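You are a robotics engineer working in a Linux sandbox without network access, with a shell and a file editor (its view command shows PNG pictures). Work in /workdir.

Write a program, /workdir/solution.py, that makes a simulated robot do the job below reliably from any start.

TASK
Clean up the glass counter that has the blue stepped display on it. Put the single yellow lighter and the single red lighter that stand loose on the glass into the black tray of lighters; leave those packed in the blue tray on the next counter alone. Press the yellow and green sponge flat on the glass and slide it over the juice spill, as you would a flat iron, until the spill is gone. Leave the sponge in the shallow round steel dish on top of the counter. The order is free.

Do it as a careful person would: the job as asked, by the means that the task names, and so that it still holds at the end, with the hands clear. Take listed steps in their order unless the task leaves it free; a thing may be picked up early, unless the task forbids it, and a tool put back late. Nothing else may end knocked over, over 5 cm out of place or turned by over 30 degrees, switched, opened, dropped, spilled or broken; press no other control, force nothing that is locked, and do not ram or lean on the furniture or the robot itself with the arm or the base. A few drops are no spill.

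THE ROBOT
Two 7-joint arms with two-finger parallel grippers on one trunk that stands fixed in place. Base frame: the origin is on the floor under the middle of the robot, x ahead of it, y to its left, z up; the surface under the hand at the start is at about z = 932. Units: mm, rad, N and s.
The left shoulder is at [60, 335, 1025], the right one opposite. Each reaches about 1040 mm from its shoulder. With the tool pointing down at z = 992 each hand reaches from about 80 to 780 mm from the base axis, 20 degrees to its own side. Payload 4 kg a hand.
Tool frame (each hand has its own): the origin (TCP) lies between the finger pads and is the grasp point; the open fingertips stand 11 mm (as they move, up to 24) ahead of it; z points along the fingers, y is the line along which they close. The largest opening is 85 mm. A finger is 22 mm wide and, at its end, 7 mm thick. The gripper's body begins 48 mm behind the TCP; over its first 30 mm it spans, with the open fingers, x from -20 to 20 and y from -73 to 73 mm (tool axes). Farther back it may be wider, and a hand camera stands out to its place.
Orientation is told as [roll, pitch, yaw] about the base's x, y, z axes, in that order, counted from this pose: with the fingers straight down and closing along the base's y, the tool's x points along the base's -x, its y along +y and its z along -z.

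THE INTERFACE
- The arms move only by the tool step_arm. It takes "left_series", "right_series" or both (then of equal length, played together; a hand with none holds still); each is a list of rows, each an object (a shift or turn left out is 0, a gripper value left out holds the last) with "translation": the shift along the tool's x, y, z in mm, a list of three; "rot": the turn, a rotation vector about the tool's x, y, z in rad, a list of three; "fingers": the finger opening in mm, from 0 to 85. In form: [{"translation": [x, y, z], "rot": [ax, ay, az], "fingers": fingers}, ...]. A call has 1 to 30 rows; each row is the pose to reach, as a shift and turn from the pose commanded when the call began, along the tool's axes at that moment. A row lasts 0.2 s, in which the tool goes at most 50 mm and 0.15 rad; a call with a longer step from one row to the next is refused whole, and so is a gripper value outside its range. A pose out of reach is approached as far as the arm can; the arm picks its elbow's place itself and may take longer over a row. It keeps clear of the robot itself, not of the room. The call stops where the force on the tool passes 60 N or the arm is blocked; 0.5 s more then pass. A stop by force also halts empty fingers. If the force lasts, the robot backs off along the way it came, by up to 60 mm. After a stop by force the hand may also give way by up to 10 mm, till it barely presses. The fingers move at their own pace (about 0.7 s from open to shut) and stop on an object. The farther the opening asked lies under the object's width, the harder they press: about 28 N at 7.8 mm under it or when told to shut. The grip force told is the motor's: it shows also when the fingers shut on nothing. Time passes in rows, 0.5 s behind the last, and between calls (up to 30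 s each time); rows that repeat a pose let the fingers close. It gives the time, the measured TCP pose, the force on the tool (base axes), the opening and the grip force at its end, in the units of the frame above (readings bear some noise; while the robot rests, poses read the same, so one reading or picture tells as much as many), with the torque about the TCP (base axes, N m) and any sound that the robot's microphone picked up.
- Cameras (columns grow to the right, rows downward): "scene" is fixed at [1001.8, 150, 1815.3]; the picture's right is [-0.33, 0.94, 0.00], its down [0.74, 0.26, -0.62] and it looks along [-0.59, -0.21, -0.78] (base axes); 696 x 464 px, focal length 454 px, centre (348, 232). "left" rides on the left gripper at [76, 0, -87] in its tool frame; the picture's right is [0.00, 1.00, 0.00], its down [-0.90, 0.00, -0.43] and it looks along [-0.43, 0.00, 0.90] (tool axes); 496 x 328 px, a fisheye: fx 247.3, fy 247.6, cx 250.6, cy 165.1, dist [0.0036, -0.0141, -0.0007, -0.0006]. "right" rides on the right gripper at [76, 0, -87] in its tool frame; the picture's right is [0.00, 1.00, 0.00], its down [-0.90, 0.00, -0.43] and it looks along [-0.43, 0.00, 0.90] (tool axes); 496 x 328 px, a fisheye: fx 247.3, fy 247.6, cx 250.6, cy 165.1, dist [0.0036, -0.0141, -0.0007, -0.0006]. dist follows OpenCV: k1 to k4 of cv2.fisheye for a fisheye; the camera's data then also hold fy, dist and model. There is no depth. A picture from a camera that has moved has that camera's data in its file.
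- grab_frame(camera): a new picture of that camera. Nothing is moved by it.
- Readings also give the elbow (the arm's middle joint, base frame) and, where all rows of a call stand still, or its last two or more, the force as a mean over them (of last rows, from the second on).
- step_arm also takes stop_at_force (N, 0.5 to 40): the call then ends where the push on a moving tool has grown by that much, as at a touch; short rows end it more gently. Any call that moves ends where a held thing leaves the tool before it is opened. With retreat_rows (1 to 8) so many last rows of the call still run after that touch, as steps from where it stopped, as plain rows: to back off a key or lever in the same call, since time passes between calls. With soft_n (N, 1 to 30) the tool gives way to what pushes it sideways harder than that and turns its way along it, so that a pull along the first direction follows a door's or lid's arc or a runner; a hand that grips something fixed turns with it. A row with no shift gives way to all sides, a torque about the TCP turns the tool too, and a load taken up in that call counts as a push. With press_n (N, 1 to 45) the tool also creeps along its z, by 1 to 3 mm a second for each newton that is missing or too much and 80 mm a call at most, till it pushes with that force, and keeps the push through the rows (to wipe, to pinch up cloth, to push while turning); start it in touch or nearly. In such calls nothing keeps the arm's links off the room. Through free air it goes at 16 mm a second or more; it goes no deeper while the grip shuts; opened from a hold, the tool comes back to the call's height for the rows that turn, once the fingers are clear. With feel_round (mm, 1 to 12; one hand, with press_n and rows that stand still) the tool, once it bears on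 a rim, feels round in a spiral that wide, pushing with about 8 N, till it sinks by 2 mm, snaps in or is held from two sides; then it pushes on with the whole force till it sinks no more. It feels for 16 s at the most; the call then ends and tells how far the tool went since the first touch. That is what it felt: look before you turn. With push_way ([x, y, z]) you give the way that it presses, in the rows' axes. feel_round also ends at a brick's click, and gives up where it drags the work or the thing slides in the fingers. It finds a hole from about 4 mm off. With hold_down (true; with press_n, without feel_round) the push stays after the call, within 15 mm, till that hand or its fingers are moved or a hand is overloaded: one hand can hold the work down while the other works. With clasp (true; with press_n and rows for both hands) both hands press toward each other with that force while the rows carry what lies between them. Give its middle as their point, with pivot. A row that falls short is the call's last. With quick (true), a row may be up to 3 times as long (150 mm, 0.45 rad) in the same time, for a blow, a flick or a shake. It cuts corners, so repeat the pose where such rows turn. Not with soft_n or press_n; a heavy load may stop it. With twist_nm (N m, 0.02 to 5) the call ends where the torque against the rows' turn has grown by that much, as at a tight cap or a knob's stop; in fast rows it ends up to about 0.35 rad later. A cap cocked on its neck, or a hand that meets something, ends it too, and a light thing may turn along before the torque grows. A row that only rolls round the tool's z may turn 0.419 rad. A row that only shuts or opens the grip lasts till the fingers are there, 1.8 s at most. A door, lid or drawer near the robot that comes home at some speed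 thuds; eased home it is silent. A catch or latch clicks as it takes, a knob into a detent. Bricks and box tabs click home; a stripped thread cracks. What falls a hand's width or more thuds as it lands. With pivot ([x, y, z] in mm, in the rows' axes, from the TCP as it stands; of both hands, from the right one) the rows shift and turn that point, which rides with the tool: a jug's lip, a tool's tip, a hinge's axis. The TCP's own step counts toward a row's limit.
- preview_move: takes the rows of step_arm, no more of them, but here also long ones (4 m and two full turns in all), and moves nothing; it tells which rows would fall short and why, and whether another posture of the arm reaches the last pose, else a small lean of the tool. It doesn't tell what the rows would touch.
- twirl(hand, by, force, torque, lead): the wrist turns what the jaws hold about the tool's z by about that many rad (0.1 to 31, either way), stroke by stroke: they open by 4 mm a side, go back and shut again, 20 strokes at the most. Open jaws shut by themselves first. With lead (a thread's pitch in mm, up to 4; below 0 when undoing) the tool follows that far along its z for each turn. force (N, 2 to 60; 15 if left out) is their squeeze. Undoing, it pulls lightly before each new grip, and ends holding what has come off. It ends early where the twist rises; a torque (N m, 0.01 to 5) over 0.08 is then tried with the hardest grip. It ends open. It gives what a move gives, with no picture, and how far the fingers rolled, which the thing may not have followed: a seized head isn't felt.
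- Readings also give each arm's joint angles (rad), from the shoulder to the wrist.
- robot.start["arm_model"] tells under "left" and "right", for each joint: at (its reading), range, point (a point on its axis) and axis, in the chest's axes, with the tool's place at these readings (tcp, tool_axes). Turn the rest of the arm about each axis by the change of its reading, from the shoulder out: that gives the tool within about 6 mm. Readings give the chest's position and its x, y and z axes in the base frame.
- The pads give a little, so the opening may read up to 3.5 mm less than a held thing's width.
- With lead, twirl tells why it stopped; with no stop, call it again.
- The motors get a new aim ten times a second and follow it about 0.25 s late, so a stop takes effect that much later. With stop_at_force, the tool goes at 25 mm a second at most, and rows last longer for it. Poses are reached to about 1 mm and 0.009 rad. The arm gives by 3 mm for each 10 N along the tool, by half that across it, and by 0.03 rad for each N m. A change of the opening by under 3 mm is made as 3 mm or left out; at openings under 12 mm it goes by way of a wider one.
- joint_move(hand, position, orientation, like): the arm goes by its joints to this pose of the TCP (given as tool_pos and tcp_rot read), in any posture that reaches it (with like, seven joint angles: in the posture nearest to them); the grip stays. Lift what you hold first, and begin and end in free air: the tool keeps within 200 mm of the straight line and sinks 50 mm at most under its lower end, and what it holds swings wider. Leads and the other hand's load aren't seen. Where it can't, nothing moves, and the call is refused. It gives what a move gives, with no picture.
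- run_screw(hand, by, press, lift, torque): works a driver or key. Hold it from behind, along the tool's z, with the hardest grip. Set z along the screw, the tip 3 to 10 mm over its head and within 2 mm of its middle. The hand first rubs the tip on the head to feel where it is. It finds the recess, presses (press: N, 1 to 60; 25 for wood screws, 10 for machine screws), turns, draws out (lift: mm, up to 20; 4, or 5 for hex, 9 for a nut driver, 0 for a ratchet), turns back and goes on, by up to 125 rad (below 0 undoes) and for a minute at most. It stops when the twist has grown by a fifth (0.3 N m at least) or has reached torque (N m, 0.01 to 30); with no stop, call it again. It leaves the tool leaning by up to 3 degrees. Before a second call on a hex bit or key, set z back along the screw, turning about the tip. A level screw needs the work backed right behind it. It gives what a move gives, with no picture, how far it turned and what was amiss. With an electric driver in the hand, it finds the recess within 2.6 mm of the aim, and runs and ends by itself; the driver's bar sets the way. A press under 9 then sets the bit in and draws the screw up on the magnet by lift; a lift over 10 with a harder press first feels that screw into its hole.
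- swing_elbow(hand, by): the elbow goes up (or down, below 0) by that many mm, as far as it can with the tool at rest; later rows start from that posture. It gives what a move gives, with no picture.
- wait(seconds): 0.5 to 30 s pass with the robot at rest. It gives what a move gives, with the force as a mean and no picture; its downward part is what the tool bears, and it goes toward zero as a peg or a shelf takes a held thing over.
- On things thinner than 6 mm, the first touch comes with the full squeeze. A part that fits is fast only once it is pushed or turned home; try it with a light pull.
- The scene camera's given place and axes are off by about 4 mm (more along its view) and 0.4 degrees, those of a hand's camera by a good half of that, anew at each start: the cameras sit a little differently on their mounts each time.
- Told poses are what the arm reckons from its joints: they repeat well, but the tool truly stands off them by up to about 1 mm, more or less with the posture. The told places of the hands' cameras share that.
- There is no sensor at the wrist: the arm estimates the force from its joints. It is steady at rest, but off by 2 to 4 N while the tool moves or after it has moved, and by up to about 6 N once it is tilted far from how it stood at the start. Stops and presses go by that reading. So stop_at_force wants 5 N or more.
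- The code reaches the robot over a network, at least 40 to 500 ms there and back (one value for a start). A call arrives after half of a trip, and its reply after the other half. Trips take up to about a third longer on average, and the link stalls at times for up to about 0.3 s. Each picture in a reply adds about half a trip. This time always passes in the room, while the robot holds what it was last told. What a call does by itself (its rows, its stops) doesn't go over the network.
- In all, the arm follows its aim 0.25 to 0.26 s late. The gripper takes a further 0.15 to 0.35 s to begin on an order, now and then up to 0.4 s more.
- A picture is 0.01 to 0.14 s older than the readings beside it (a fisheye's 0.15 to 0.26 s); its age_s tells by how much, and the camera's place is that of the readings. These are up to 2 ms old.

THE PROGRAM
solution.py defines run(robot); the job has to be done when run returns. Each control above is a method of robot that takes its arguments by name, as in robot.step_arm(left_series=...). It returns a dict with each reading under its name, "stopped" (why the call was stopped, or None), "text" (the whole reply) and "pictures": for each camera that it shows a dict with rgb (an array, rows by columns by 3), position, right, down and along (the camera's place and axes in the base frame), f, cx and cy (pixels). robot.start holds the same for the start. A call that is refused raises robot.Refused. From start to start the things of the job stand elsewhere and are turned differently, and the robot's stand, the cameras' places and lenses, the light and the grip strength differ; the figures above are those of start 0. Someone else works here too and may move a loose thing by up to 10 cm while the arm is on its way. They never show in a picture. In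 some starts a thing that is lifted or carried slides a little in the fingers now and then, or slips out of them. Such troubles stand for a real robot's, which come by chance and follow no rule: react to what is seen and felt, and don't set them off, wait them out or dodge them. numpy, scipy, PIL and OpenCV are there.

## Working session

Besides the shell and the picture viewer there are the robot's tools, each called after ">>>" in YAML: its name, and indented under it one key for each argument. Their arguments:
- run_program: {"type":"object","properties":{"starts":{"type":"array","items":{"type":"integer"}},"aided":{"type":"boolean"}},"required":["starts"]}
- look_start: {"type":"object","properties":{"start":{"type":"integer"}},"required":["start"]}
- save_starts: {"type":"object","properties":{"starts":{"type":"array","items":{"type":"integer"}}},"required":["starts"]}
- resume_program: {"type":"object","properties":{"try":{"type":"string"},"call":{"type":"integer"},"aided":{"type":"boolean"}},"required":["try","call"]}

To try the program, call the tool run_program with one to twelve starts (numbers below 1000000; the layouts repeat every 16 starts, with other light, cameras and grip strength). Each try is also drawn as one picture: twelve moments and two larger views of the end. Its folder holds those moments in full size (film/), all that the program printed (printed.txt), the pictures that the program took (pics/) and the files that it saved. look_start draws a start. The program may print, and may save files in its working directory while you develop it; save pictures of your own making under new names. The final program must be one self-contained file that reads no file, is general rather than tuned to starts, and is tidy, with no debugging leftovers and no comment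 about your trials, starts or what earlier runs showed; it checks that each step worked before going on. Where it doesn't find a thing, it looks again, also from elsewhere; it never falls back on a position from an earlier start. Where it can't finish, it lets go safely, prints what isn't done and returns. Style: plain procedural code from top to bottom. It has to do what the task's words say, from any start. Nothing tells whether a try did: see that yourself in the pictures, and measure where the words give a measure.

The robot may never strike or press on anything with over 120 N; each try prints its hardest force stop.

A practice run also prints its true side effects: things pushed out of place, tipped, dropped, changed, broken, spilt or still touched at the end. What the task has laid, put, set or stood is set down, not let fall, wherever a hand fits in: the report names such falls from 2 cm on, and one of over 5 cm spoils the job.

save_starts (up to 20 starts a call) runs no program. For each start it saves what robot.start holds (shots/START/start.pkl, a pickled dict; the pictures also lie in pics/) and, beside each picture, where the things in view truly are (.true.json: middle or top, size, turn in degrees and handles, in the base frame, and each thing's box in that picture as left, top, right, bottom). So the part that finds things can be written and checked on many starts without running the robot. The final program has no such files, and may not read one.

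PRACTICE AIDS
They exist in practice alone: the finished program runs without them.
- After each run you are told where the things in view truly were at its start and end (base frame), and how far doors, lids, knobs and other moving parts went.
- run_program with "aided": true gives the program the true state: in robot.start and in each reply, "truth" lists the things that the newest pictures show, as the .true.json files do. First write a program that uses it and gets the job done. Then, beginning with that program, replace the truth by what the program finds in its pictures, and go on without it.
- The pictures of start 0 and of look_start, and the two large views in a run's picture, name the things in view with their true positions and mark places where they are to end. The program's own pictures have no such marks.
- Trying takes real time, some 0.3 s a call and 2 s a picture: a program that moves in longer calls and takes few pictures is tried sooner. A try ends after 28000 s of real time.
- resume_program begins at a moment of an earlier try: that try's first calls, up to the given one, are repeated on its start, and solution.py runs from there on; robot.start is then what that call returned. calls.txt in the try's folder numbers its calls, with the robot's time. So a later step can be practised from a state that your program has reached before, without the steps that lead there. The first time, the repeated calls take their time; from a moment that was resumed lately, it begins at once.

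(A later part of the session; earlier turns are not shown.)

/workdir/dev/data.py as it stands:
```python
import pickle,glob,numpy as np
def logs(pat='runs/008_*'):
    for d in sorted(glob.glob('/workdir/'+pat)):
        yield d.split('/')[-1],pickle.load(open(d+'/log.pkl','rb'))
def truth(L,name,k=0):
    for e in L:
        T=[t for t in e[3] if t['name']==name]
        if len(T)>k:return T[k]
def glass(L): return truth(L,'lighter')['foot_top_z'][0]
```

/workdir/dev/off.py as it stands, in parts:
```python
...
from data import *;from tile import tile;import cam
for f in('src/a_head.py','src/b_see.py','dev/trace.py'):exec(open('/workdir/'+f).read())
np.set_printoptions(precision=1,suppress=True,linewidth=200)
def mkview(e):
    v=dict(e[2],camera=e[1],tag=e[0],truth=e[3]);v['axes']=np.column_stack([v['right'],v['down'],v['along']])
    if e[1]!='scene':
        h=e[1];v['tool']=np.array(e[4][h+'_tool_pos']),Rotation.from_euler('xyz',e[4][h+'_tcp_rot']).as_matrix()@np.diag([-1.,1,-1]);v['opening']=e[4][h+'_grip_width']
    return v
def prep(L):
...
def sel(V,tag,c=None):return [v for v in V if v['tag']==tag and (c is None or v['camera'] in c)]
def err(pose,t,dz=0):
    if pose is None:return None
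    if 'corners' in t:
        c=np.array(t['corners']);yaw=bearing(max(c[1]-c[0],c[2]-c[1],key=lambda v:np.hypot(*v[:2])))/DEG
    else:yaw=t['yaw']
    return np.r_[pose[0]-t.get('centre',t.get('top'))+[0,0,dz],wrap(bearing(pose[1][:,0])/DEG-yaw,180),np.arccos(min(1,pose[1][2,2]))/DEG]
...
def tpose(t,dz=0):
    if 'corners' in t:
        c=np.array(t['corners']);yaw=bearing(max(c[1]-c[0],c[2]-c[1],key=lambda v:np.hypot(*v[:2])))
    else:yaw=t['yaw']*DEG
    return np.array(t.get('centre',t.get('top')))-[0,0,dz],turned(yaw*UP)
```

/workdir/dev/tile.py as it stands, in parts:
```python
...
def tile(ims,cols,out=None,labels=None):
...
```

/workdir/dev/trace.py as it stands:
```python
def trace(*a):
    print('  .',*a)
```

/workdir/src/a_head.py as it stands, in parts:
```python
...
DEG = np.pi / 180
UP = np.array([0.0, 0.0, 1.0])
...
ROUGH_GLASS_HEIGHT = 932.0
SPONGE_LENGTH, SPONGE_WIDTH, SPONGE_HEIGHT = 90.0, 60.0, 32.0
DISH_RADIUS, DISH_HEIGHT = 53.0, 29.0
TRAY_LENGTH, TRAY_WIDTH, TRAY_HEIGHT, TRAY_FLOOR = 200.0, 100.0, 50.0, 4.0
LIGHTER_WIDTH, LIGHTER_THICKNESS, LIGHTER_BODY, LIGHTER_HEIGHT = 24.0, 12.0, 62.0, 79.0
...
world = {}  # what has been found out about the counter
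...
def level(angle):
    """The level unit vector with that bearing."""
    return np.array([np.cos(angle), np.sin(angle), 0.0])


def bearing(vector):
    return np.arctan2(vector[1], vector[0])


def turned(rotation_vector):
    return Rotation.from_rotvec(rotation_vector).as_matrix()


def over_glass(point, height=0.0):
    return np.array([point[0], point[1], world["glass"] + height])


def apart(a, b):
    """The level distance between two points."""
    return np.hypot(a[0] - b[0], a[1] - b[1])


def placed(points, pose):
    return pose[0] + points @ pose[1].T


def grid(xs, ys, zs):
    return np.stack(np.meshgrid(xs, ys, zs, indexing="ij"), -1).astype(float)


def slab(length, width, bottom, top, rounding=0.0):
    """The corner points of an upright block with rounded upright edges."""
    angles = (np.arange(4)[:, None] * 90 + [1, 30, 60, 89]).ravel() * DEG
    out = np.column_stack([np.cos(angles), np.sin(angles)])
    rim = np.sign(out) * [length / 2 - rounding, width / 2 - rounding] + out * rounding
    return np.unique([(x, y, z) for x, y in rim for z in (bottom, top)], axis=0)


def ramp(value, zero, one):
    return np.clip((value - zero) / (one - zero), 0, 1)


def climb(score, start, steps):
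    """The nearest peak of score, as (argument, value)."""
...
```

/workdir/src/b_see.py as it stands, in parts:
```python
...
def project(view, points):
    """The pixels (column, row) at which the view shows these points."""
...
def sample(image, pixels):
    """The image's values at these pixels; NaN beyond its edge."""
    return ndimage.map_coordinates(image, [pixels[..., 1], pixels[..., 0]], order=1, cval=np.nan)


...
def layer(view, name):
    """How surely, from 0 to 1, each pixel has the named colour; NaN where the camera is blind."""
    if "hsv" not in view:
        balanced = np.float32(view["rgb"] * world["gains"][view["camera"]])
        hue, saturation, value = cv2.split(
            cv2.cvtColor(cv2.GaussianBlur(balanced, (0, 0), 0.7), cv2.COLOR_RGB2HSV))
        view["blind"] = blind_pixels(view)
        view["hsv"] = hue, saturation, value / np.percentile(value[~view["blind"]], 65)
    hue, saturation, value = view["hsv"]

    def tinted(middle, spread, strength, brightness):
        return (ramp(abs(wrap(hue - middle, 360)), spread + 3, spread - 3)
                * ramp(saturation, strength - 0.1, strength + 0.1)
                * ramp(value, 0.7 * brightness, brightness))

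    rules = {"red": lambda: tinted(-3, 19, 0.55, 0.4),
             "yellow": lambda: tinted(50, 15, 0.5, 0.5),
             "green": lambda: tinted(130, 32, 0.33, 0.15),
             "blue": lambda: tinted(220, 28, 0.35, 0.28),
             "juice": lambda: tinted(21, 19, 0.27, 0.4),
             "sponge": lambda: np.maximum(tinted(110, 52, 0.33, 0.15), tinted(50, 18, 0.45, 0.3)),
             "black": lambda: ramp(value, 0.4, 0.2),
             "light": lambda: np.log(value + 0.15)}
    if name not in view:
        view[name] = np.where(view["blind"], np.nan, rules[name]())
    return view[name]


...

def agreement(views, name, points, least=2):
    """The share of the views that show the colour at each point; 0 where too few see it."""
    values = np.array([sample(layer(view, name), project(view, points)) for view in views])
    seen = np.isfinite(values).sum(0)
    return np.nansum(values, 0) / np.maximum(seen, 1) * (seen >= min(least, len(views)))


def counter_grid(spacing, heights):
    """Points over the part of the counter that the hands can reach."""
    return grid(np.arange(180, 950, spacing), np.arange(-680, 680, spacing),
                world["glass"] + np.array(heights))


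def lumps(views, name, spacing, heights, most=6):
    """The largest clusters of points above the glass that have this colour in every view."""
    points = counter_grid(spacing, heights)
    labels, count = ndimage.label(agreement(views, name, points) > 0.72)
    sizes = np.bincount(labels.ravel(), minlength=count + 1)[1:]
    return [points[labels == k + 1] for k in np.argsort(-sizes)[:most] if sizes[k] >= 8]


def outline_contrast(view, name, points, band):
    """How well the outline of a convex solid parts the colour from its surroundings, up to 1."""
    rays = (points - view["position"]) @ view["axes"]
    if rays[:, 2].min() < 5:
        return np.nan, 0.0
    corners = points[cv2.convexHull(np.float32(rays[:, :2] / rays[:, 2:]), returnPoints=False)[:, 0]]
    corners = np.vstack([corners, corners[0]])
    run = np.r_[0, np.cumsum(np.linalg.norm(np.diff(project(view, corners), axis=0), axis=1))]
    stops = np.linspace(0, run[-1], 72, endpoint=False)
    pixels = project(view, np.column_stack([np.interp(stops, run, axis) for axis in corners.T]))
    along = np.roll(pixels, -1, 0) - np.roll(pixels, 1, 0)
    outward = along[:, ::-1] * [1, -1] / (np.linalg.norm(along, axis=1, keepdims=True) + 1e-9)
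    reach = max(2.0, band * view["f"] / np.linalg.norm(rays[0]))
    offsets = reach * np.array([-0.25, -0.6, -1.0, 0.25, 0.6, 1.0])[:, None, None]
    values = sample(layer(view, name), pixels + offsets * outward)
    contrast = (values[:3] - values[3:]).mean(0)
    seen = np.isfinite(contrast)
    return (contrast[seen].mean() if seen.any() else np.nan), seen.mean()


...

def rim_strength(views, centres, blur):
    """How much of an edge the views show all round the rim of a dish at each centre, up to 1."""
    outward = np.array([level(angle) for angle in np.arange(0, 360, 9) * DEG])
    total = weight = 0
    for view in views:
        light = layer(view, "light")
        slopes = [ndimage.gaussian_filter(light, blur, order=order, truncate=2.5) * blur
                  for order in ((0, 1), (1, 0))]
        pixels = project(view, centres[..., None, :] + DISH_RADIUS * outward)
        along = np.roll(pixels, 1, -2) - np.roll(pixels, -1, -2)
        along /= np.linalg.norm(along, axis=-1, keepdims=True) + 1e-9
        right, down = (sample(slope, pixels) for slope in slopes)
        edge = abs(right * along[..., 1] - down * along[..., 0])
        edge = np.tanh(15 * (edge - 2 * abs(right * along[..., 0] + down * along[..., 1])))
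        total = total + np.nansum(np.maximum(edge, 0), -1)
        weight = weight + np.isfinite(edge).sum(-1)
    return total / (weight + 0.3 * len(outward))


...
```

View /workdir/dev/t.png

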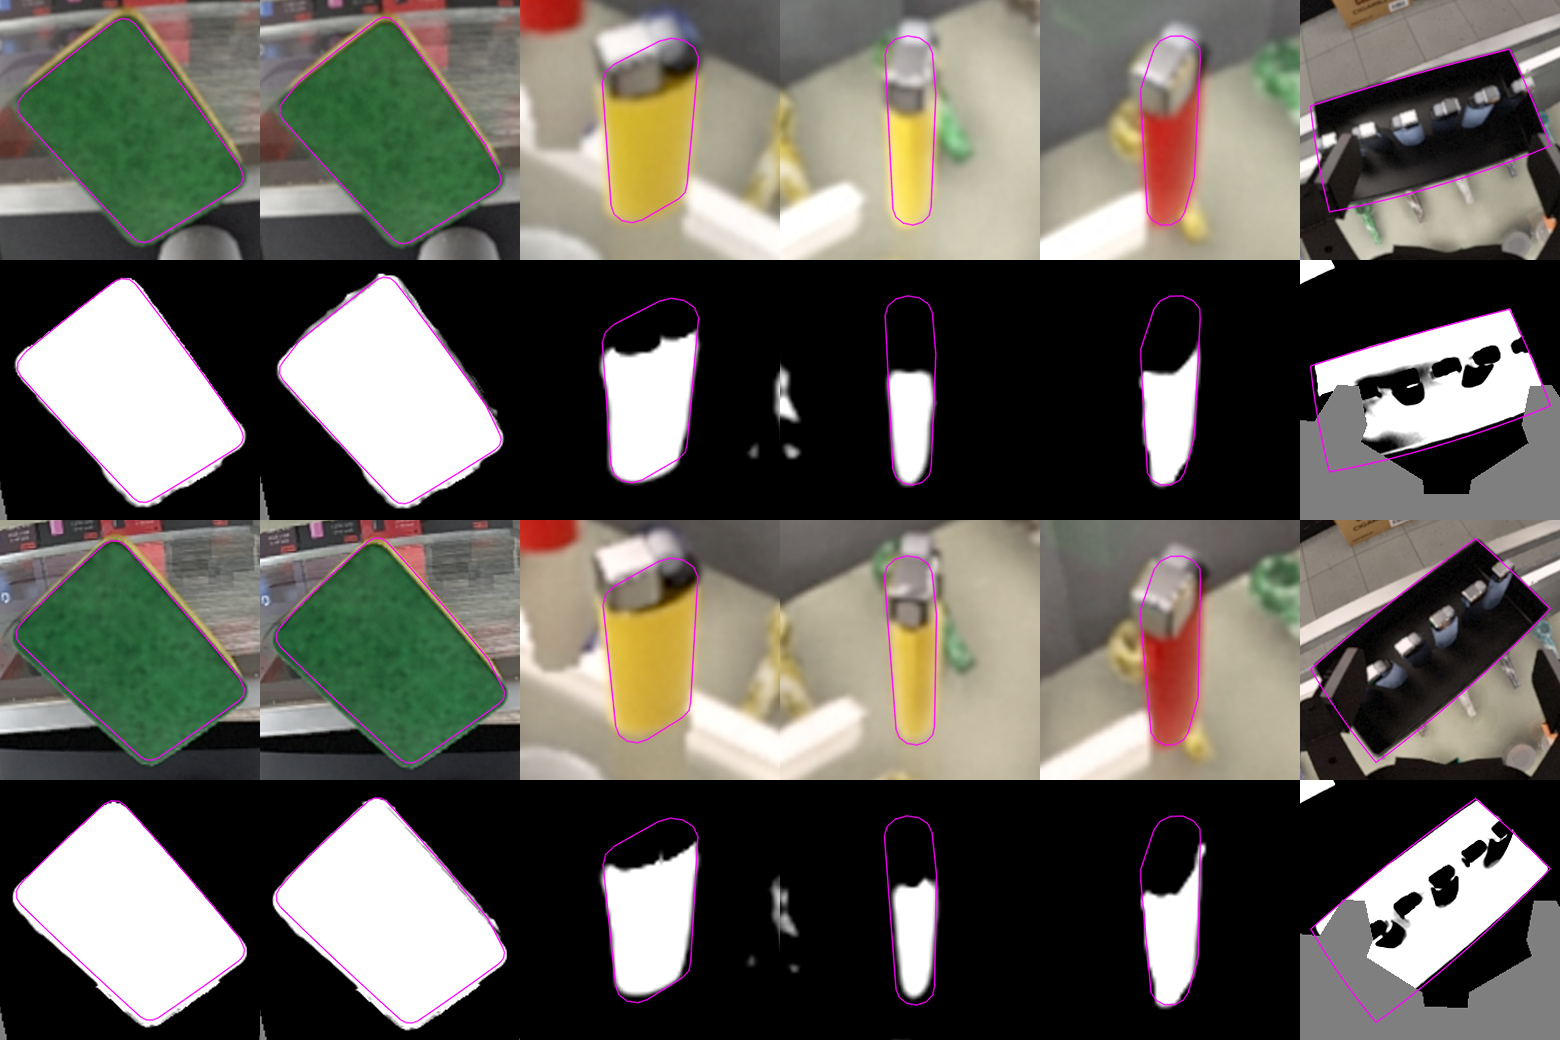

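```bash
cd /workdir; python3 - <<'E'
import re
s=open('src/b_see.py').read()
a=s.index('def outline_contrast');b=s.index('def rim_strength')
s=s[:a]+'''def hull_outline(points):
    """For a convex solid, a function that gives its outline as seen from an eye."""
    def outline(eye):
        ahead = -eye / np.linalg.norm(eye)
        rays = points - eye
        flat = rays @ np.linalg.svd(ahead[None])[2][1:].T / (rays @ ahead)[:, None]
        return points[cv2.convexHull(np.float32(flat), returnPoints=False)[:, 0]]
    return outline


def lighter_outline(eye):
    """The outline of what shows of a lighter's oval body, whose top lies under its head."""
    half = np.array([LIGHTER_WIDTH, LIGHTER_THICKNESS, LIGHTER_BODY]) / 2
    arc = np.array([level(bearing(eye / half) + turn) for turn in np.linspace(-90, 90, 9) * DEG])
    foot = arc[::-1] if eye[2] > -half[2] else -arc
    return np.vstack([arc + UP, foot - UP]) * half


def outline_contrast(view, name, outline, pose, band):
    """How well an outline parts the colour from its surroundings, and how much of it is in view."""
    corners = placed(outline((view["position"] - pose[0]) @ pose[1]), pose)
    corners = np.vstack([corners, corners[0]])
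    run = np.r_[0, np.cumsum(np.linalg.norm(np.diff(project(view, corners), axis=0), axis=1))]
    stops = np.linspace(0, run[-1], 72, endpoint=False)
    pixels = project(view, np.column_stack([np.interp(stops, run, axis) for axis in corners.T]))
    along = np.roll(pixels, -1, 0) - np.roll(pixels, 1, 0)
    outward = along[:, ::-1] * [1, -1] / (np.linalg.norm(along, axis=1, keepdims=True) + 1e-9)
    outward *= np.sign(np.sum(outward * (pixels - pixels.mean(0))))
    reach = max(2.5, band * view["f"] / np.linalg.norm(pose[0] - view["position"]))
    offsets = reach * np.array([-0.25, -0.6, -1.0, 0.25, 0.6, 1.0])[:, None, None]
    values = sample(layer(view, name), pixels + offsets * outward)
    contrast = (values[:3] - values[3:]).mean(0)
    return np.nansum(contrast) / len(contrast), np.isfinite(contrast).mean()


def match(views, shape, pose, band):
    """How well a shape fits the views at that pose, up to 1."""
    contrast, seen = np.sum([outline_contrast(view, name, outline, pose, band)
                             for view in views for name, outline in shape["parts"]], 0)
    return contrast / (seen + 0.15 * len(shape["parts"]))


def fit(views, shape, pose, free, bands):
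    """Fit a pose to the views; free lists which of x, y, z and the turns about them may change."""
    def changed(change):
        full = np.zeros(6)
        full[free] = change
        return pose[0] + full[:3], turned(full[3:] / shape["radius"]) @ pose[1]

    for band in bands:
        pose = changed(climb(lambda change: match(views, shape, changed(change), band),
                             np.zeros(len(free)), np.full(len(free), 0.7 * band))[0])
    return match(views, shape, pose, 1.5 * bands[-1]), pose


SLIDING, RISING, TUMBLING = [0, 1, 5], [0, 1, 2, 5], [0, 1, 2, 3, 4, 5]
SPONGE = {"radius": 40, "parts": [
    ("green", hull_outline(slab(SPONGE_LENGTH, SPONGE_WIDTH, 9, SPONGE_HEIGHT / 2, 6))),
    ("sponge", hull_outline(slab(SPONGE_LENGTH, SPONGE_WIDTH, -SPONGE_HEIGHT / 2, SPONGE_HEIGHT / 2, 6)))]}
TRAY = {"radius": 70, "parts": [(name, hull_outline(slab(TRAY_LENGTH - 1, TRAY_WIDTH - 1, 0, TRAY_HEIGHT)))
                                for name in ("black", "dark")]}


def lighter_shape(colour, radius=12):
    return {"radius": radius, "parts": [(colour, lighter_outline)]}


def best_of(fits, least):
    """The pose of the best fit, or None if it isn't good enough."""
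    quality, pose = max(fits, key=lambda entry: entry[0], default=(0, None))
    trace("quality", round(quality, 2), [round(f[0], 2) for f in fits])  #DEV
    return pose if quality > least else None


def long_way(points):
    """The bearing in which a cluster of points is longest."""
    return bearing(np.linalg.eigh(np.cov(points[:, :2].T))[1][:, 1])


def find_sponge(views, free):
    """The pose of the sponge's middle, with x along its length and z out of its green side."""
    lies = [(16, 0)] + [(34, 0), (16, 180), (31, 90), (31, -90)] * (free == TUMBLING)
    rough = [fit(views, SPONGE, (over_glass(lump.mean(0), height),
                                 turned(long_way(lump) * UP) @ turned([roll * DEG, 0, 0])), SLIDING, [12])
             for lump in lumps(views, "sponge", 6, [20, 32, 44, 56]) for height, roll in lies]
    rough.sort(key=lambda entry: -entry[0])
    return best_of([fit(views, SPONGE, pose, free, [8, 4]) for _, pose in rough[:2]], 0.5)


def find_tray(views, near=None):
    """The pose of the middle of the black tray's underside, with x along its length."""
    starts = [(over_glass(lump.mean(0)), turned((long_way(lump) + turn) * UP))
              for lump in lumps(views, "black", 8, [10, 28, 46], 4) if len(lump) > 150
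              for turn in (0, -0.7, 0.7)]
    fits = [fit(views, TRAY, pose, SLIDING, [30, 10, 4]) for pose in starts]
    if near is not None:
        fits.append(fit(views, TRAY, near, SLIDING, [10, 4]))
        fits = [entry for entry in fits if apart(entry[1][0], near[0]) < 150]
    return best_of(fits, 0.3)


def find_lighter(views, colour):
    """The pose of the middle of a lighter's coloured body, with x along its width and z its length."""
    fits = []
    for lump in lumps(views, colour, 4, np.arange(4, 112, 6), 8):
        if np.ptp(lump, axis=0).max() > 100:
            continue
        for yaw in (0, 60, 120):
            pose = over_glass(lump.mean(0), LIGHTER_BODY / 2), turned(yaw * DEG * UP)
            fits.append(fit(views, lighter_shape(colour), pose, SLIDING, [6, 2.5]))
        pose = lump.mean(0), turned((long_way(lump) + np.pi / 2) * UP) @ turned([np.pi / 2, 0, 0])
        quality, pose = fit(views, lighter_shape(colour, 25), pose, RISING, [6, 2.5])
        fits.append((quality - 0.05, pose))
    return best_of(fits, 0.45)


'''+s[b:]
s=s.replace('''             "light": lambda''','''             "dark": lambda: ramp(value, 0.85, 0.15),
             "light": lambda''')
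open('src/b_see.py','w').write(s)
s=open('src/a_head.py').read().replace('90.0, 60.0, 32.0','92.0, 62.0, 32.0');open('src/a_head.py','w').write(s)
E
cd dev; cat > t3.py <<'E'
from off import *
D=[(L,prep(L)) for n,L in logs()]
def score(x,D):
    tot=0
    for L,V in D:
        def sh(vs):
            for v in vs:
                for nme in('green','sponge','black','dark','red','yellow'):
                    if nme not in v: layer(v,nme)
            return [dict(v,position=v['position']+v['tool'][1]@x[:3],cx=v['cx']+x[3],cy=v['cy']+x[4]) for v in vs]
        for vs in(sel(V,'sponge'),sel(V,'survey','right')):tot+=match(sh(vs),SPONGE,tpose(truth(L,'sponge')),5)
        for vs in(sel(V,'lighter'),sel(V,'survey','left')):
            for k,c in enumerate(('yellow','red')):tot+=.5*match(sh(vs),lighter_shape(c),tpose(truth(L,'lighter',k),8.5),4)
        tot+=match(sh(sel(V,'tray')),TRAY,tpose(truth(L,'black lighter tray'),4),5)
    return tot/len(D)
for L,V in D:
    prep(L)
    for v in V:layer(v,'red')
print(score(np.zeros(5),D))
np.set_printoptions(precision=2)
for d in(D,D[:4],D[4:]):print(climb(lambda x:score(x,d),np.zeros(5),np.ones(5)))
print(climb(lambda x:score(np.r_[x,-.5,-.5],D),np.zeros(3),np.ones(3)))
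print(climb(lambda x:score(np.r_[x,0,0],D),np.zeros(3),np.ones(3)))
E
python3 t3.py
```

```text
2.731512096265228
(array([-1.24, -1.28, -1.83, -1.98,  0.08]), np.float64(3.089509945603839))
(array([-1.72, -1.22, -1.97, -1.9 ,  0.4 ]), np.float64(3.0968089866353))
(array([-0.29, -1.66, -1.48, -2.3 , -0.58]), np.float64(3.098152760020851))
(array([-0.45,  0.47, -1.74]), np.float64(3.0459527678729317))
(array([-0.99,  0.97, -1.83]), np.float64(3.017670004773586))
```

```bash
cd /workdir/dev; cat > t4.py <<'E'
from off import *
D=[(L,prep(L)) for n,L in logs()]
for L,V in D:
    prep(L)
    for v in V:
        for nme in('green','sponge','black','dark','red','yellow','light'):layer(v,nme)
def score(x,D,c):
    tot=0
    for L,V in D:
        sh=lambda vs:[dict(v,position=v['position']+v['tool'][1]@x[:3],axes=v['axes']@turned(x[3:6]/250)) for v in vs]
        if c=='right':
            for vs in(sel(V,'sponge'),sel(V,'survey','right')):tot+=match(sh(vs),SPONGE,tpose(truth(L,'sponge')),5)
            tot+=2*rim_strength(sh(sel(V,'dish')+sel(V,'survey','right')[1:3]),np.array(truth(L,'used ashtray')['top'])+25*UP,1.5)
        else:
            for vs in(sel(V,'lighter'),sel(V,'survey','left')):
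                for k,cc in enumerate(('yellow','red')):tot+=.5*match(sh(vs),lighter_shape(cc),tpose(truth(L,'lighter',k),8.5),4)
            tot+=match(sh(sel(V,'tray')),TRAY,tpose(truth(L,'black lighter tray'),4),5)
    return tot/len(D)-.002*x@x
np.set_printoptions(precision=2)
for c in('left','right'):
    print(c,score(np.zeros(6),D,c),climb(lambda x:score(x,D,c),np.zeros(6),np.ones(6)))
    if c=='left':
        for d in D:print('  ',round(score(np.zeros(6),[d],c),2),climb(lambda x:score(x,[d],c),np.zeros(6),np.ones(6)))
E
python3 t4.py
```

```text
left 1.5546121806228828 (array([ 0.49, -0.8 , -1.26, -0.69,  1.75,  0.4 ]), np.float64(1.7339146774560734))
   1.56 (array([ 0.47, -0.63, -0.82, -1.31,  1.12,  2.18]), np.float64(1.8580206205731393))
   1.68 (array([-0.23, -0.33, -1.74,  0.09,  1.55, -0.13]), np.float64(1.844774027951899))
   1.65 (array([ 0.75, -1.2 , -2.29, -0.6 ,  1.99,  0.86]), np.float64(1.9146169137023292))
   1.48 (array([ 0.23, -0.38, -1.22,  0.1 ,  2.13, -0.6 ]), np.float64(1.751411149251783))
   1.38 (array([ 0.86, -1.03, -1.35, -1.32,  2.15, -0.49]), np.float64(1.601355632753563))
   1.6 (array([ 0.53, -2.91, -0.96,  0.29,  2.05,  0.29]), np.float64(1.6992082083014413))
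   1.42 (array([ 0.19,  0.09, -0.67, -1.02,  1.96, -0.64]), np.float64(1.8209033726238013))
   1.66 (array([ 0.36, -0.74, -1.82, -0.27,  1.63,  0.75]), np.float64(1.8843313402361928))
right 2.124332708446895 (array([-0.79, -0.88, -1.04, -1.57,  1.41,  0.91]), np.float64(2.6593502451737496))
```

```bash
cd /workdir/dev; sed -i "s/;v\['opening'\]=e\[4\]\[h+'_grip_width'\]/;v['opening']=e[4][h+'_grip_width'];v['cx']-=1.7;v['cy']-=1.1/" off.py; sed -i "s/    if c=='left':$/    if 0:/" t4.py; sed -i 's/- 32.4$/- 33.0/' ../src/b_see.py; python3 t4.py;  python3 t1.py > t1.txt; for k in 'sponge ' sponge1 dish1 'tray ' tray1 'yellow ' yellow2 'red ' red2; do grep " $k" t1.txt | cut -c1-190; done
```

```text
left 1.727799232990968 (array([ 0.37, -0.48, -1.11,  0.27,  0.52,  0.18]), np.float64(1.746433591790304))
right 2.3230593513017572 (array([-1.23, -0.38, -0.41, -0.67,  0.1 ,  0.53]), np.float64(2.673076598532115))
    sponge [ 0.5 -3.3  1.3 -0.   0. ] (0.77, [0.25]) 0.8s
    sponge [ 1.1 -0.9 -1.8  0.1  0. ] (0.71, [0.32]) 0.9s
    sponge [ 1.9 -1.9 -3.9 -0.   0. ] (0.75, [0.26]) 0.7s
    sponge [ 2.4 -0.8 -2.7  0.9  0. ] (0.74, [0.25]) 0.7s
    sponge [ 2.  -0.1 -0.1 -0.2  0. ] (0.72, [0.24]) 0.8s
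    sponge [ 1.2  1.4 -0.2 -0.4  0. ] (0.77, [0.28]) 0.8s
    sponge [ 0.8  0.3 -1.6 -0.   0. ] (0.77, [0.36]) 0.8s
    sponge [ 1.7 -1.  -2.3 -0.3  0. ] (0.76, [0.31]) 0.8s
    sponge1 [ 3.6 -0.2  0.   0.1  0. ] (0.86, [0.17]) 0.2s
    sponge1 [0.4 0.4 0.  0.5 0. ] (0.86, [0.25]) 0.2s
    sponge1 [ 2.7 -0.6 -1.  -0.7  0. ] (0.84, [0.08]) 0.2s
    sponge1 [ 2.4 -0.4 -1.   0.8  0. ] (0.84, [0.14]) 0.2s
    sponge1 [ 1.   0.3  0.  -0.1  0. ] (0.83, [0.35]) 0.1s
    sponge1 [ 2.7 -0.8 -1.  -0.3  0. ] (0.82, [0.09]) 0.2s
    sponge1 [ 0.  -0.2 -1.  -0.2  0. ] (0.8, [0.16]) 0.2s
    sponge1 [ 1.4 -0.4 -1.  -0.5  0. ] (0.87, [0.17]) 0.2s
    dish1 [ 3.  0. -4.] (0.7, []) 0.0s
    dish1 [ 1.5 -0.5 -4. ] (0.65, []) 0.0s
    dish1 [ 2.  1. -4.] (0.66, []) 0.0s
    dish1 [ 3.  0. -4.] (0.63, []) 0.0s
    dish1 [ 1. -1. -4.] (0.62, []) 0.0s
    dish1 [ 1.5 -3.  -4. ] (0.64, []) 0.0s
    dish1 [ 1.5  0.  -4. ] (0.67, []) 0.0s
    dish1 [ 1.5 -1.5 -4. ] (0.67, []) 0.0s
    tray [-2.   0.8  0.  -0.3  0. ] (0.51, [0.33, 0.28, 0.27]) 2.2s
    tray [-1.1 -0.6  0.   0.   0. ] (0.44, [0.33, 0.21, 0.19]) 2.9s
    tray [144.1 539.3   0.   17.    0. ] (0.37, [0.36, 0.34, 0.27]) 2.2s
    tray [-3.6  5.3 -1.   0.3  0. ] (0.48, [0.33, 0.3]) 2.0s
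    tray [ 1.1 -1.4  0.   0.4  0. ] (0.39, [0.27]) 1.5s
    tray [-2.4 -3.6  0.   0.6  0. ] (0.4, [0.25, 0.2, 0.17]) 2.3s
    tray [ 0.5 -1.7  0.   0.4  0. ] (0.4, [0.21, 0.18, 0.14]) 3.2s
    tray [-1.9  0.9  0.   1.5  0. ] (0.34, [0.16, 0.13, 0.08]) 1.6s
    tray1 [-3.  -1.9  0.   0.4  0. ] (0.64, [0.38, 0.32, 0.31]) 0.7s
    tray1 [-3.1  0.1  0.  -0.6  0. ] (0.69, [0.14]) 0.2s
    tray1 [-0.9  0.   0.   0.9  0. ] (0.71, [0.4, 0.2]) 0.4s
    tray1 [-0.9  0.3 -1.   0.1  0. ] (0.65, [0.49, 0.37, 0.3]) 0.6s
    tray1 [-2.   0.2  0.  -0.2  0. ] (0.63, [0.38, 0.36, 0.05]) 0.7s
    tray1 [-2.4 -2.3  0.   0.5  0. ] (0.66, [0.35]) 0.4s
    tray1 [-0.8  2.   0.   0.1  0. ] (0.68, [0.38, 0.33, 0.14]) 0.5s
    tray1 [-2.4 -1.1  0.   0.8  0. ] (0.67, [0.15, 0.13, 0.1]) 0.4s
    yellow [ 1.6 -0.2  0.5 14.3  0. ] (0.55, [0.25, 0.14, 0.0]) 0.9s
    yellow [-0.4 -0.  -0.5 14.1  0. ] (0.59, [0.37, 0.15]) 0.6s
    yellow [ 1.1  0.5 -0.5  1.2  0. ] (0.58, [0.29, 0.15, 0.03]) 1.0s
    yellow [-1.1  1.3 -0.5  4.   0. ] (0.45, [0.18, 0.17, 0.15]) 0.9s
    yellow None (0.38, [0.34, 0.29, 0.1]) 1.0s
    yellow [-1.8 -0.3 -0.5 13.   0. ] (0.47, [0.06]) 0.6s
    yellow [ 1.3  1.1 -0.5 14.3  0. ] (0.58, [0.36, 0.35, 0.22]) 1.1s
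    yellow [-0.3  1.  -0.5 17.7  0. ] (0.56, [0.14]) 0.6s
    yellow2 [ 0.2  0.3  0.5 10.1  0. ] (0.64, [0.12]) 0.4s
    yellow2 [ 1.   0.2 -0.5 10.6  0. ] (0.64, [0.16]) 0.4s
    yellow2 [-0.9  0.5 -0.5 11.8  0. ] (0.61, [0.12]) 0.4s
    yellow2 [ 1.3  0.7 -0.5 10.3  0. ] (0.64, [0.11]) 0.4s
    yellow2 [ 2.4  0.5 -0.5 10.2  0. ] (0.64, [0.17]) 0.4s
    yellow2 [ 1.6 -1.5 -0.5 11.1  0. ] (0.64, [0.15]) 0.4s
    yellow2 [ 0.7  1.6 -0.5 11.8  0. ] (0.61, [0.09]) 0.4s
    yellow2 [ 0.6  0.6 -0.5  9.1  0. ] (0.67, [0.49, 0.44, 0.3]) 0.6s
    red [0.3 0.5 0.5 3.1 0. ] (0.64, [0.42, 0.2]) 0.5s
    red [-0.2  0.6 -0.5  4.4  0. ] (0.67, [0.23]) 0.5s
    red [ 0.3  1.1 -0.5 -6.9  0. ] (0.69, [0.27]) 0.5s
    red [ 0.2  2.1 -0.5 17.5  0. ] (0.57, [0.13]) 0.6s
    red [ 1.4  0.8 -0.5  6.1  0. ] (0.59, [0.17, 0.12, 0.11]) 1.2s
    red [-1.5  0.1 -0.5  3.2  0. ] (0.56, [0.23, 0.15, 0.09]) 0.9s
    red [ 1.3  1.5 -0.5  7.5  0. ] (0.68, [0.21]) 0.6s
    red [-0.2  0.5 -0.5  4.1  0. ] (0.65, [0.17]) 0.5s
    red2 [0.2 0.  0.5 4.2 0. ] (0.7, [0.14]) 0.4s
    red2 [ 1.7  0.3 -0.5  8.6  0. ] (0.66, [0.21, 0.18, 0.12]) 0.6s
    red2 [ 0.1  0.  -0.5  0.8  0. ] (0.72, [0.16]) 0.4s
    red2 [ 0.7  0.7 -0.5  8.3  0. ] (0.69, [0.22, 0.19, 0.13]) 0.6s
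    red2 [ 2.3  0.1 -0.5  8.7  0. ] (0.67, [0.19, 0.17, 0.13]) 0.7s
    red2 [-1.5 -1.9 -0.5  8.6  0. ] (0.62, [0.12]) 0.4s
    red2 [ 0.9  1.3 -0.5  9.   0. ] (0.68, [0.23, 0.19, 0.18]) 0.7s
    red2 [ 0.6 -0.1 -0.5  5.7  0. ] (0.7, [0.17]) 0.4s
```

```bash
cd /workdir; python3 - <<'E'
s=open('src/b_see.py').read()
s=s.replace('''        fits = [entry for entry in fits if apart(entry[1][0], near[0]) < 150]
    return best_of(fits, 0.3)
''','''        fits = [entry for entry in fits if apart(entry[1][0], near[0]) < 150]
    return best_of([((quality + row_shows(views, pose)) / 2, pose) for quality, pose in fits], 0.38)
''').replace('''def find_tray(''','''def row_shows(views, tray):
    """How clearly a row of metal heads stands out between black lanes, up to 1."""
    heads = grid(np.linspace(-79, 79, 6), [0], [TRAY_FLOOR + LIGHTER_HEIGHT - 4])
    lanes = grid(np.linspace(-80, 80, 9), [-36, 36], [TRAY_HEIGHT / 2])
    lanes, heads = (agreement(views, "black", placed(points, tray), 1, np.nan) for points in (lanes, heads))
    return np.nan_to_num(lanes, nan=0.7).mean() - np.nan_to_num(heads, nan=0.5).mean()


def find_tray(''')
s=s.replace('''def agreement(views, name, points, least=2):
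    """The share of the views that show the colour at each point; 0 where too few see it."""''','''def agreement(views, name, points, least=2, unseen=0.0):
    """The share of the views that show the colour at each point, where enough of them see it."""''').replace('''    return np.nansum(values, 0) / np.maximum(seen, 1) * (seen >= min(least, len(views)))''','''    return np.where(seen >= min(least, len(views)), np.nansum(values, 0) / np.maximum(seen, 1), unseen)''')
s=s.replace('''             "blue": lambda: tinted(220, 28, 0.35, 0.28),''','''             "blue": lambda: tinted(218, 30, 0.22, 0.25),
             "teal": lambda: tinted(140, 55, 0.3, 0.12),''')
s+='''def find_goods(views):
    """Points that fill the boxes and the display standing on the glass."""
    points = counter_grid(10, np.arange(14, 370, 12))
    filled = np.zeros(points.shape[:3], bool)
    for name in ("blue", "teal", "yellow", "juice"):
        base = agreement(views, name, points[:, :, :2]).mean(2)
        base = ndimage.binary_opening(ndimage.uniform_filter(base, 3) > 0.6, np.ones((3, 3)))
        columns = agreement(views, name, points[base], 1, float(name == "blue")) > 0.6
        gaps = np.cumsum(~columns, 1)
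        filled[base] |= np.cumsum((columns & (gaps < 5))[:, ::-1], 1)[:, ::-1] > 0
    return points[filled]


'''
open('src/b_see.py','w').write(s)
E
cd dev; cat > t5.py <<'E'
from off import *
import off
off.trace=lambda *a:0
ims=[];D=[]
for n,L in logs():
    V=prep(L);T=time.time();P=find_goods(sel(V,'survey'));G=world['glass']
    for v in V:layer(v,'red')
    D.append((L,V,G))
    H=np.zeros((78,137));np.maximum.at(H,(np.int32((950-P[:,0])/10),np.int32((680-P[:,1])/10)),P[:,2]-G)
    im=cv2.resize(cv2.applyColorMap(np.uint8(np.sqrt(H/370)*255),cv2.COLORMAP_TURBO),None,fx=3,fy=3,interpolation=0)
    for e in L:
        for t in e[3]:
            if t['name'] in('rolling paper box','incense box','blue counter display'):
                c=placed(slab(*t['size'][:2],0,0),tpose(t));cv2.polylines(im,[cv2.convexHull(np.int32(np.c_[685-c[:,1],955-c[:,0]]*.3))],True,(255,255,255))
    ims.append(im)
print(time.time()-T)
tile(ims,4,'t.png')
for w,t in((24,12),(23,11),(22.5,10.5),(23,10),(24,11)):
    off.LIGHTER_WIDTH,off.LIGHTER_THICKNESS=w,t;E=[]
    for L,V,G in D:
        for k,c in enumerate(('yellow','red')):
            q,p=fit(sel(V,'lighter')[2*k:2*k+2],lighter_shape(c),tpose(truth(L,'lighter',k),8.5),SLIDING,[6,2.5]);E.append(np.r_[err(p,truth(L,'lighter',k),8.5),q*100])
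    print(w,t,np.mean(E,0),np.std(E,0))
for l,w,h in((199,99,50),(197,97,50),(198,98,48),(195,95,50)):
    sh={"radius": 70, "parts": [(name, hull_outline(slab(l, w, 0, h))) for name in ("black", "dark")]}
    for sl in(slice(0,1),slice(1,2)):
        E=[]
        for L,V,G in D:
            q,p=fit(sel(V,'tray')[sl],sh,tpose(truth(L,'black lighter tray'),4),SLIDING,[10,4]);E.append(np.r_[err(p,truth(L,'black lighter tray'),4),q*100,100*row_shows(sel(V,'tray')[sl],p)])
        print(l,w,h,np.mean(E,0),np.std(E,0))
E
python3 t5.py
```

```text
0.2811548709869385
24 12 [ 0.7  0.2  0.   8.8  0.  65.8] [1.  0.8 0.  2.4 0.  3. ]
23 11 [ 0.2  0.1  0.   3.9  0.  68.4] [1.  0.8 0.  2.2 0.  3.4]
22.5 10.5 [-0.   0.1  0.   1.7  0.  69. ] [0.9 0.8 0.  1.9 0.  3.6]
23 10 [-0.1  0.1  0.   1.5  0.  68.7] [0.9 0.8 0.  2.1 0.  3.7]
24 11 [ 0.4  0.1  0.   6.3  0.  66.6] [1.  0.8 0.  2.6 0.  2.9]
199 99 50 [-1.  -0.5  0.   0.   0.  57.6 80.1] [1.3 0.8 0.  0.7 0.  3.4 9.4]
199 99 50 [-2.1 -0.4  0.   0.3  0.  66.1 81.7] [ 0.8  1.3  0.   0.5  0.   2.6 10.8]
197 97 50 [-0.9 -0.1  0.   0.   0.  64.2 79.3] [1.1 0.7 0.  0.5 0.  2.2 8.6]
197 97 50 [-1.4 -0.5  0.   0.1  0.  70.9 84.1] [0.7 1.1 0.  0.4 0.  2.7 9.9]
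198 98 48 [-0.1 -0.6  0.  -0.   0.  65.1 80.3] [ 1.1  0.8  0.   0.4  0.   2.3 10.2]
198 98 48 [-0.8 -0.5  0.   0.1  0.  71.1 84. ] [ 0.7  1.   0.   0.4  0.   2.5 10.4]
195 95 50 [-1.1  0.3  0.  -0.   0.  66.  78.8] [1.1 0.9 0.  0.5 0.  3.6 7.2]
195 95 50 [-1.  -0.5  0.  -0.   0.  67.4 83.1] [ 0.9  1.   0.   0.3  0.   4.1 10. ]
```

View /workdir/dev/t.png

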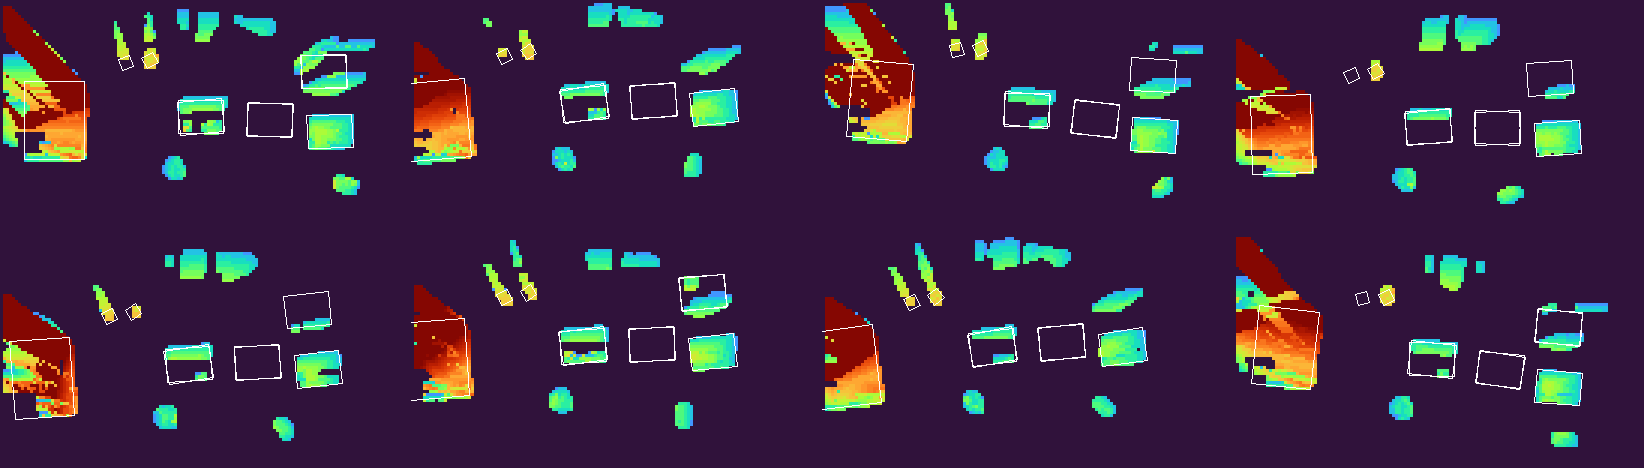

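```bash
cd /workdir && ls . src dev runs && cat src/a_head.py
```

```text
.:
dev
pics
runs
shots
solution.py
src
start0

dev:
calib.py
cam.py
col.py
data.py
lib0.py
lib1.py
m0.png
m1.png
m2.png
m3.png
montage.py
off.py
t.png
t1.py
t1.txt
t2.py
t3.py
t4.py
t5.py
tile.py
trace.py

runs:
002_start0
003_start0
004_start0
005_start0
006_start0
007_start0
008_start17
008_start18
008_start19
008_start21
008_start22
008_start23
008_start26
008_start27

src:
a_head.py
b_see.py
"""Clean up the glass counter: wipe the juice, leave the sponge in the dish, put the lighters away.

The right hand wipes, the left hand carries the lighters. Things are found by fitting their
outlines to several pictures at once, which tells them from the goods that show through the glass.
Lengths are in mm and angles in rad; a pose is a pair (position, matrix of axes) in the base frame.
"""
import itertools

import cv2
import numpy as np
from scipy import ndimage, optimize
from scipy.spatial import cKDTree
from scipy.spatial.transform import Rotation

DEG = np.pi / 180
UP = np.array([0.0, 0.0, 1.0])

SHOULDER = {"left": np.array([60.0, 335.0, 1025.0]), "right": np.array([60.0, -335.0, 1025.0])}
UPPER_ARM, FOREARM, WRIST_TO_TCP = 421.0, 314.0, 310.0
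OPEN = 85.0

ROUGH_GLASS_HEIGHT = 932.0
SPONGE_LENGTH, SPONGE_WIDTH, SPONGE_HEIGHT = 92.0, 62.0, 32.0
DISH_RADIUS, DISH_HEIGHT = 53.0, 29.0
TRAY_LENGTH, TRAY_WIDTH, TRAY_HEIGHT, TRAY_FLOOR = 200.0, 100.0, 50.0, 4.0
LIGHTER_WIDTH, LIGHTER_THICKNESS, LIGHTER_BODY, LIGHTER_HEIGHT = 24.0, 12.0, 62.0, 79.0

now = {}    # the robot's latest readings
world = {}  # what has been found out about the counter


# ---------------------------------------------------------------- geometry

def wrap(angle, period=2 * np.pi):
    return (angle + period / 2) % period - period / 2


def level(angle):
    """The level unit vector with that bearing."""
    return np.array([np.cos(angle), np.sin(angle), 0.0])


def bearing(vector):
    return np.arctan2(vector[1], vector[0])


def turned(rotation_vector):
    return Rotation.from_rotvec(rotation_vector).as_matrix()


def over_glass(point, height=0.0):
    return np.array([point[0], point[1], world["glass"] + height])


def apart(a, b):
    """The level distance between two points."""
    return np.hypot(a[0] - b[0], a[1] - b[1])


def placed(points, pose):
    return pose[0] + points @ pose[1].T


def grid(xs, ys, zs):
    return np.stack(np.meshgrid(xs, ys, zs, indexing="ij"), -1).astype(float)


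def slab(length, width, bottom, top, rounding=0.0):
    """The corner points of an upright block with rounded upright edges."""
    angles = (np.arange(4)[:, None] * 90 + [1, 30, 60, 89]).ravel() * DEG
    out = np.column_stack([np.cos(angles), np.sin(angles)])
    rim = np.sign(out) * [length / 2 - rounding, width / 2 - rounding] + out * rounding
    return np.unique([(x, y, z) for x, y in rim for z in (bottom, top)], axis=0)


def ramp(value, zero, one):
    return np.clip((value - zero) / (one - zero), 0, 1)


def climb(score, start, steps):
    """The nearest peak of score, as (argument, value)."""
    simplex = np.vstack([np.zeros(len(steps)), np.eye(len(steps))])
    best = optimize.minimize(lambda k: -score(start + k * steps), simplex[0], method="Nelder-Mead",
                             options={"initial_simplex": simplex, "xatol": 0.05, "fatol": 1e-3,
                                      "maxfev": 70 * len(steps)})
    return start + best.x * steps, -best.fun
```

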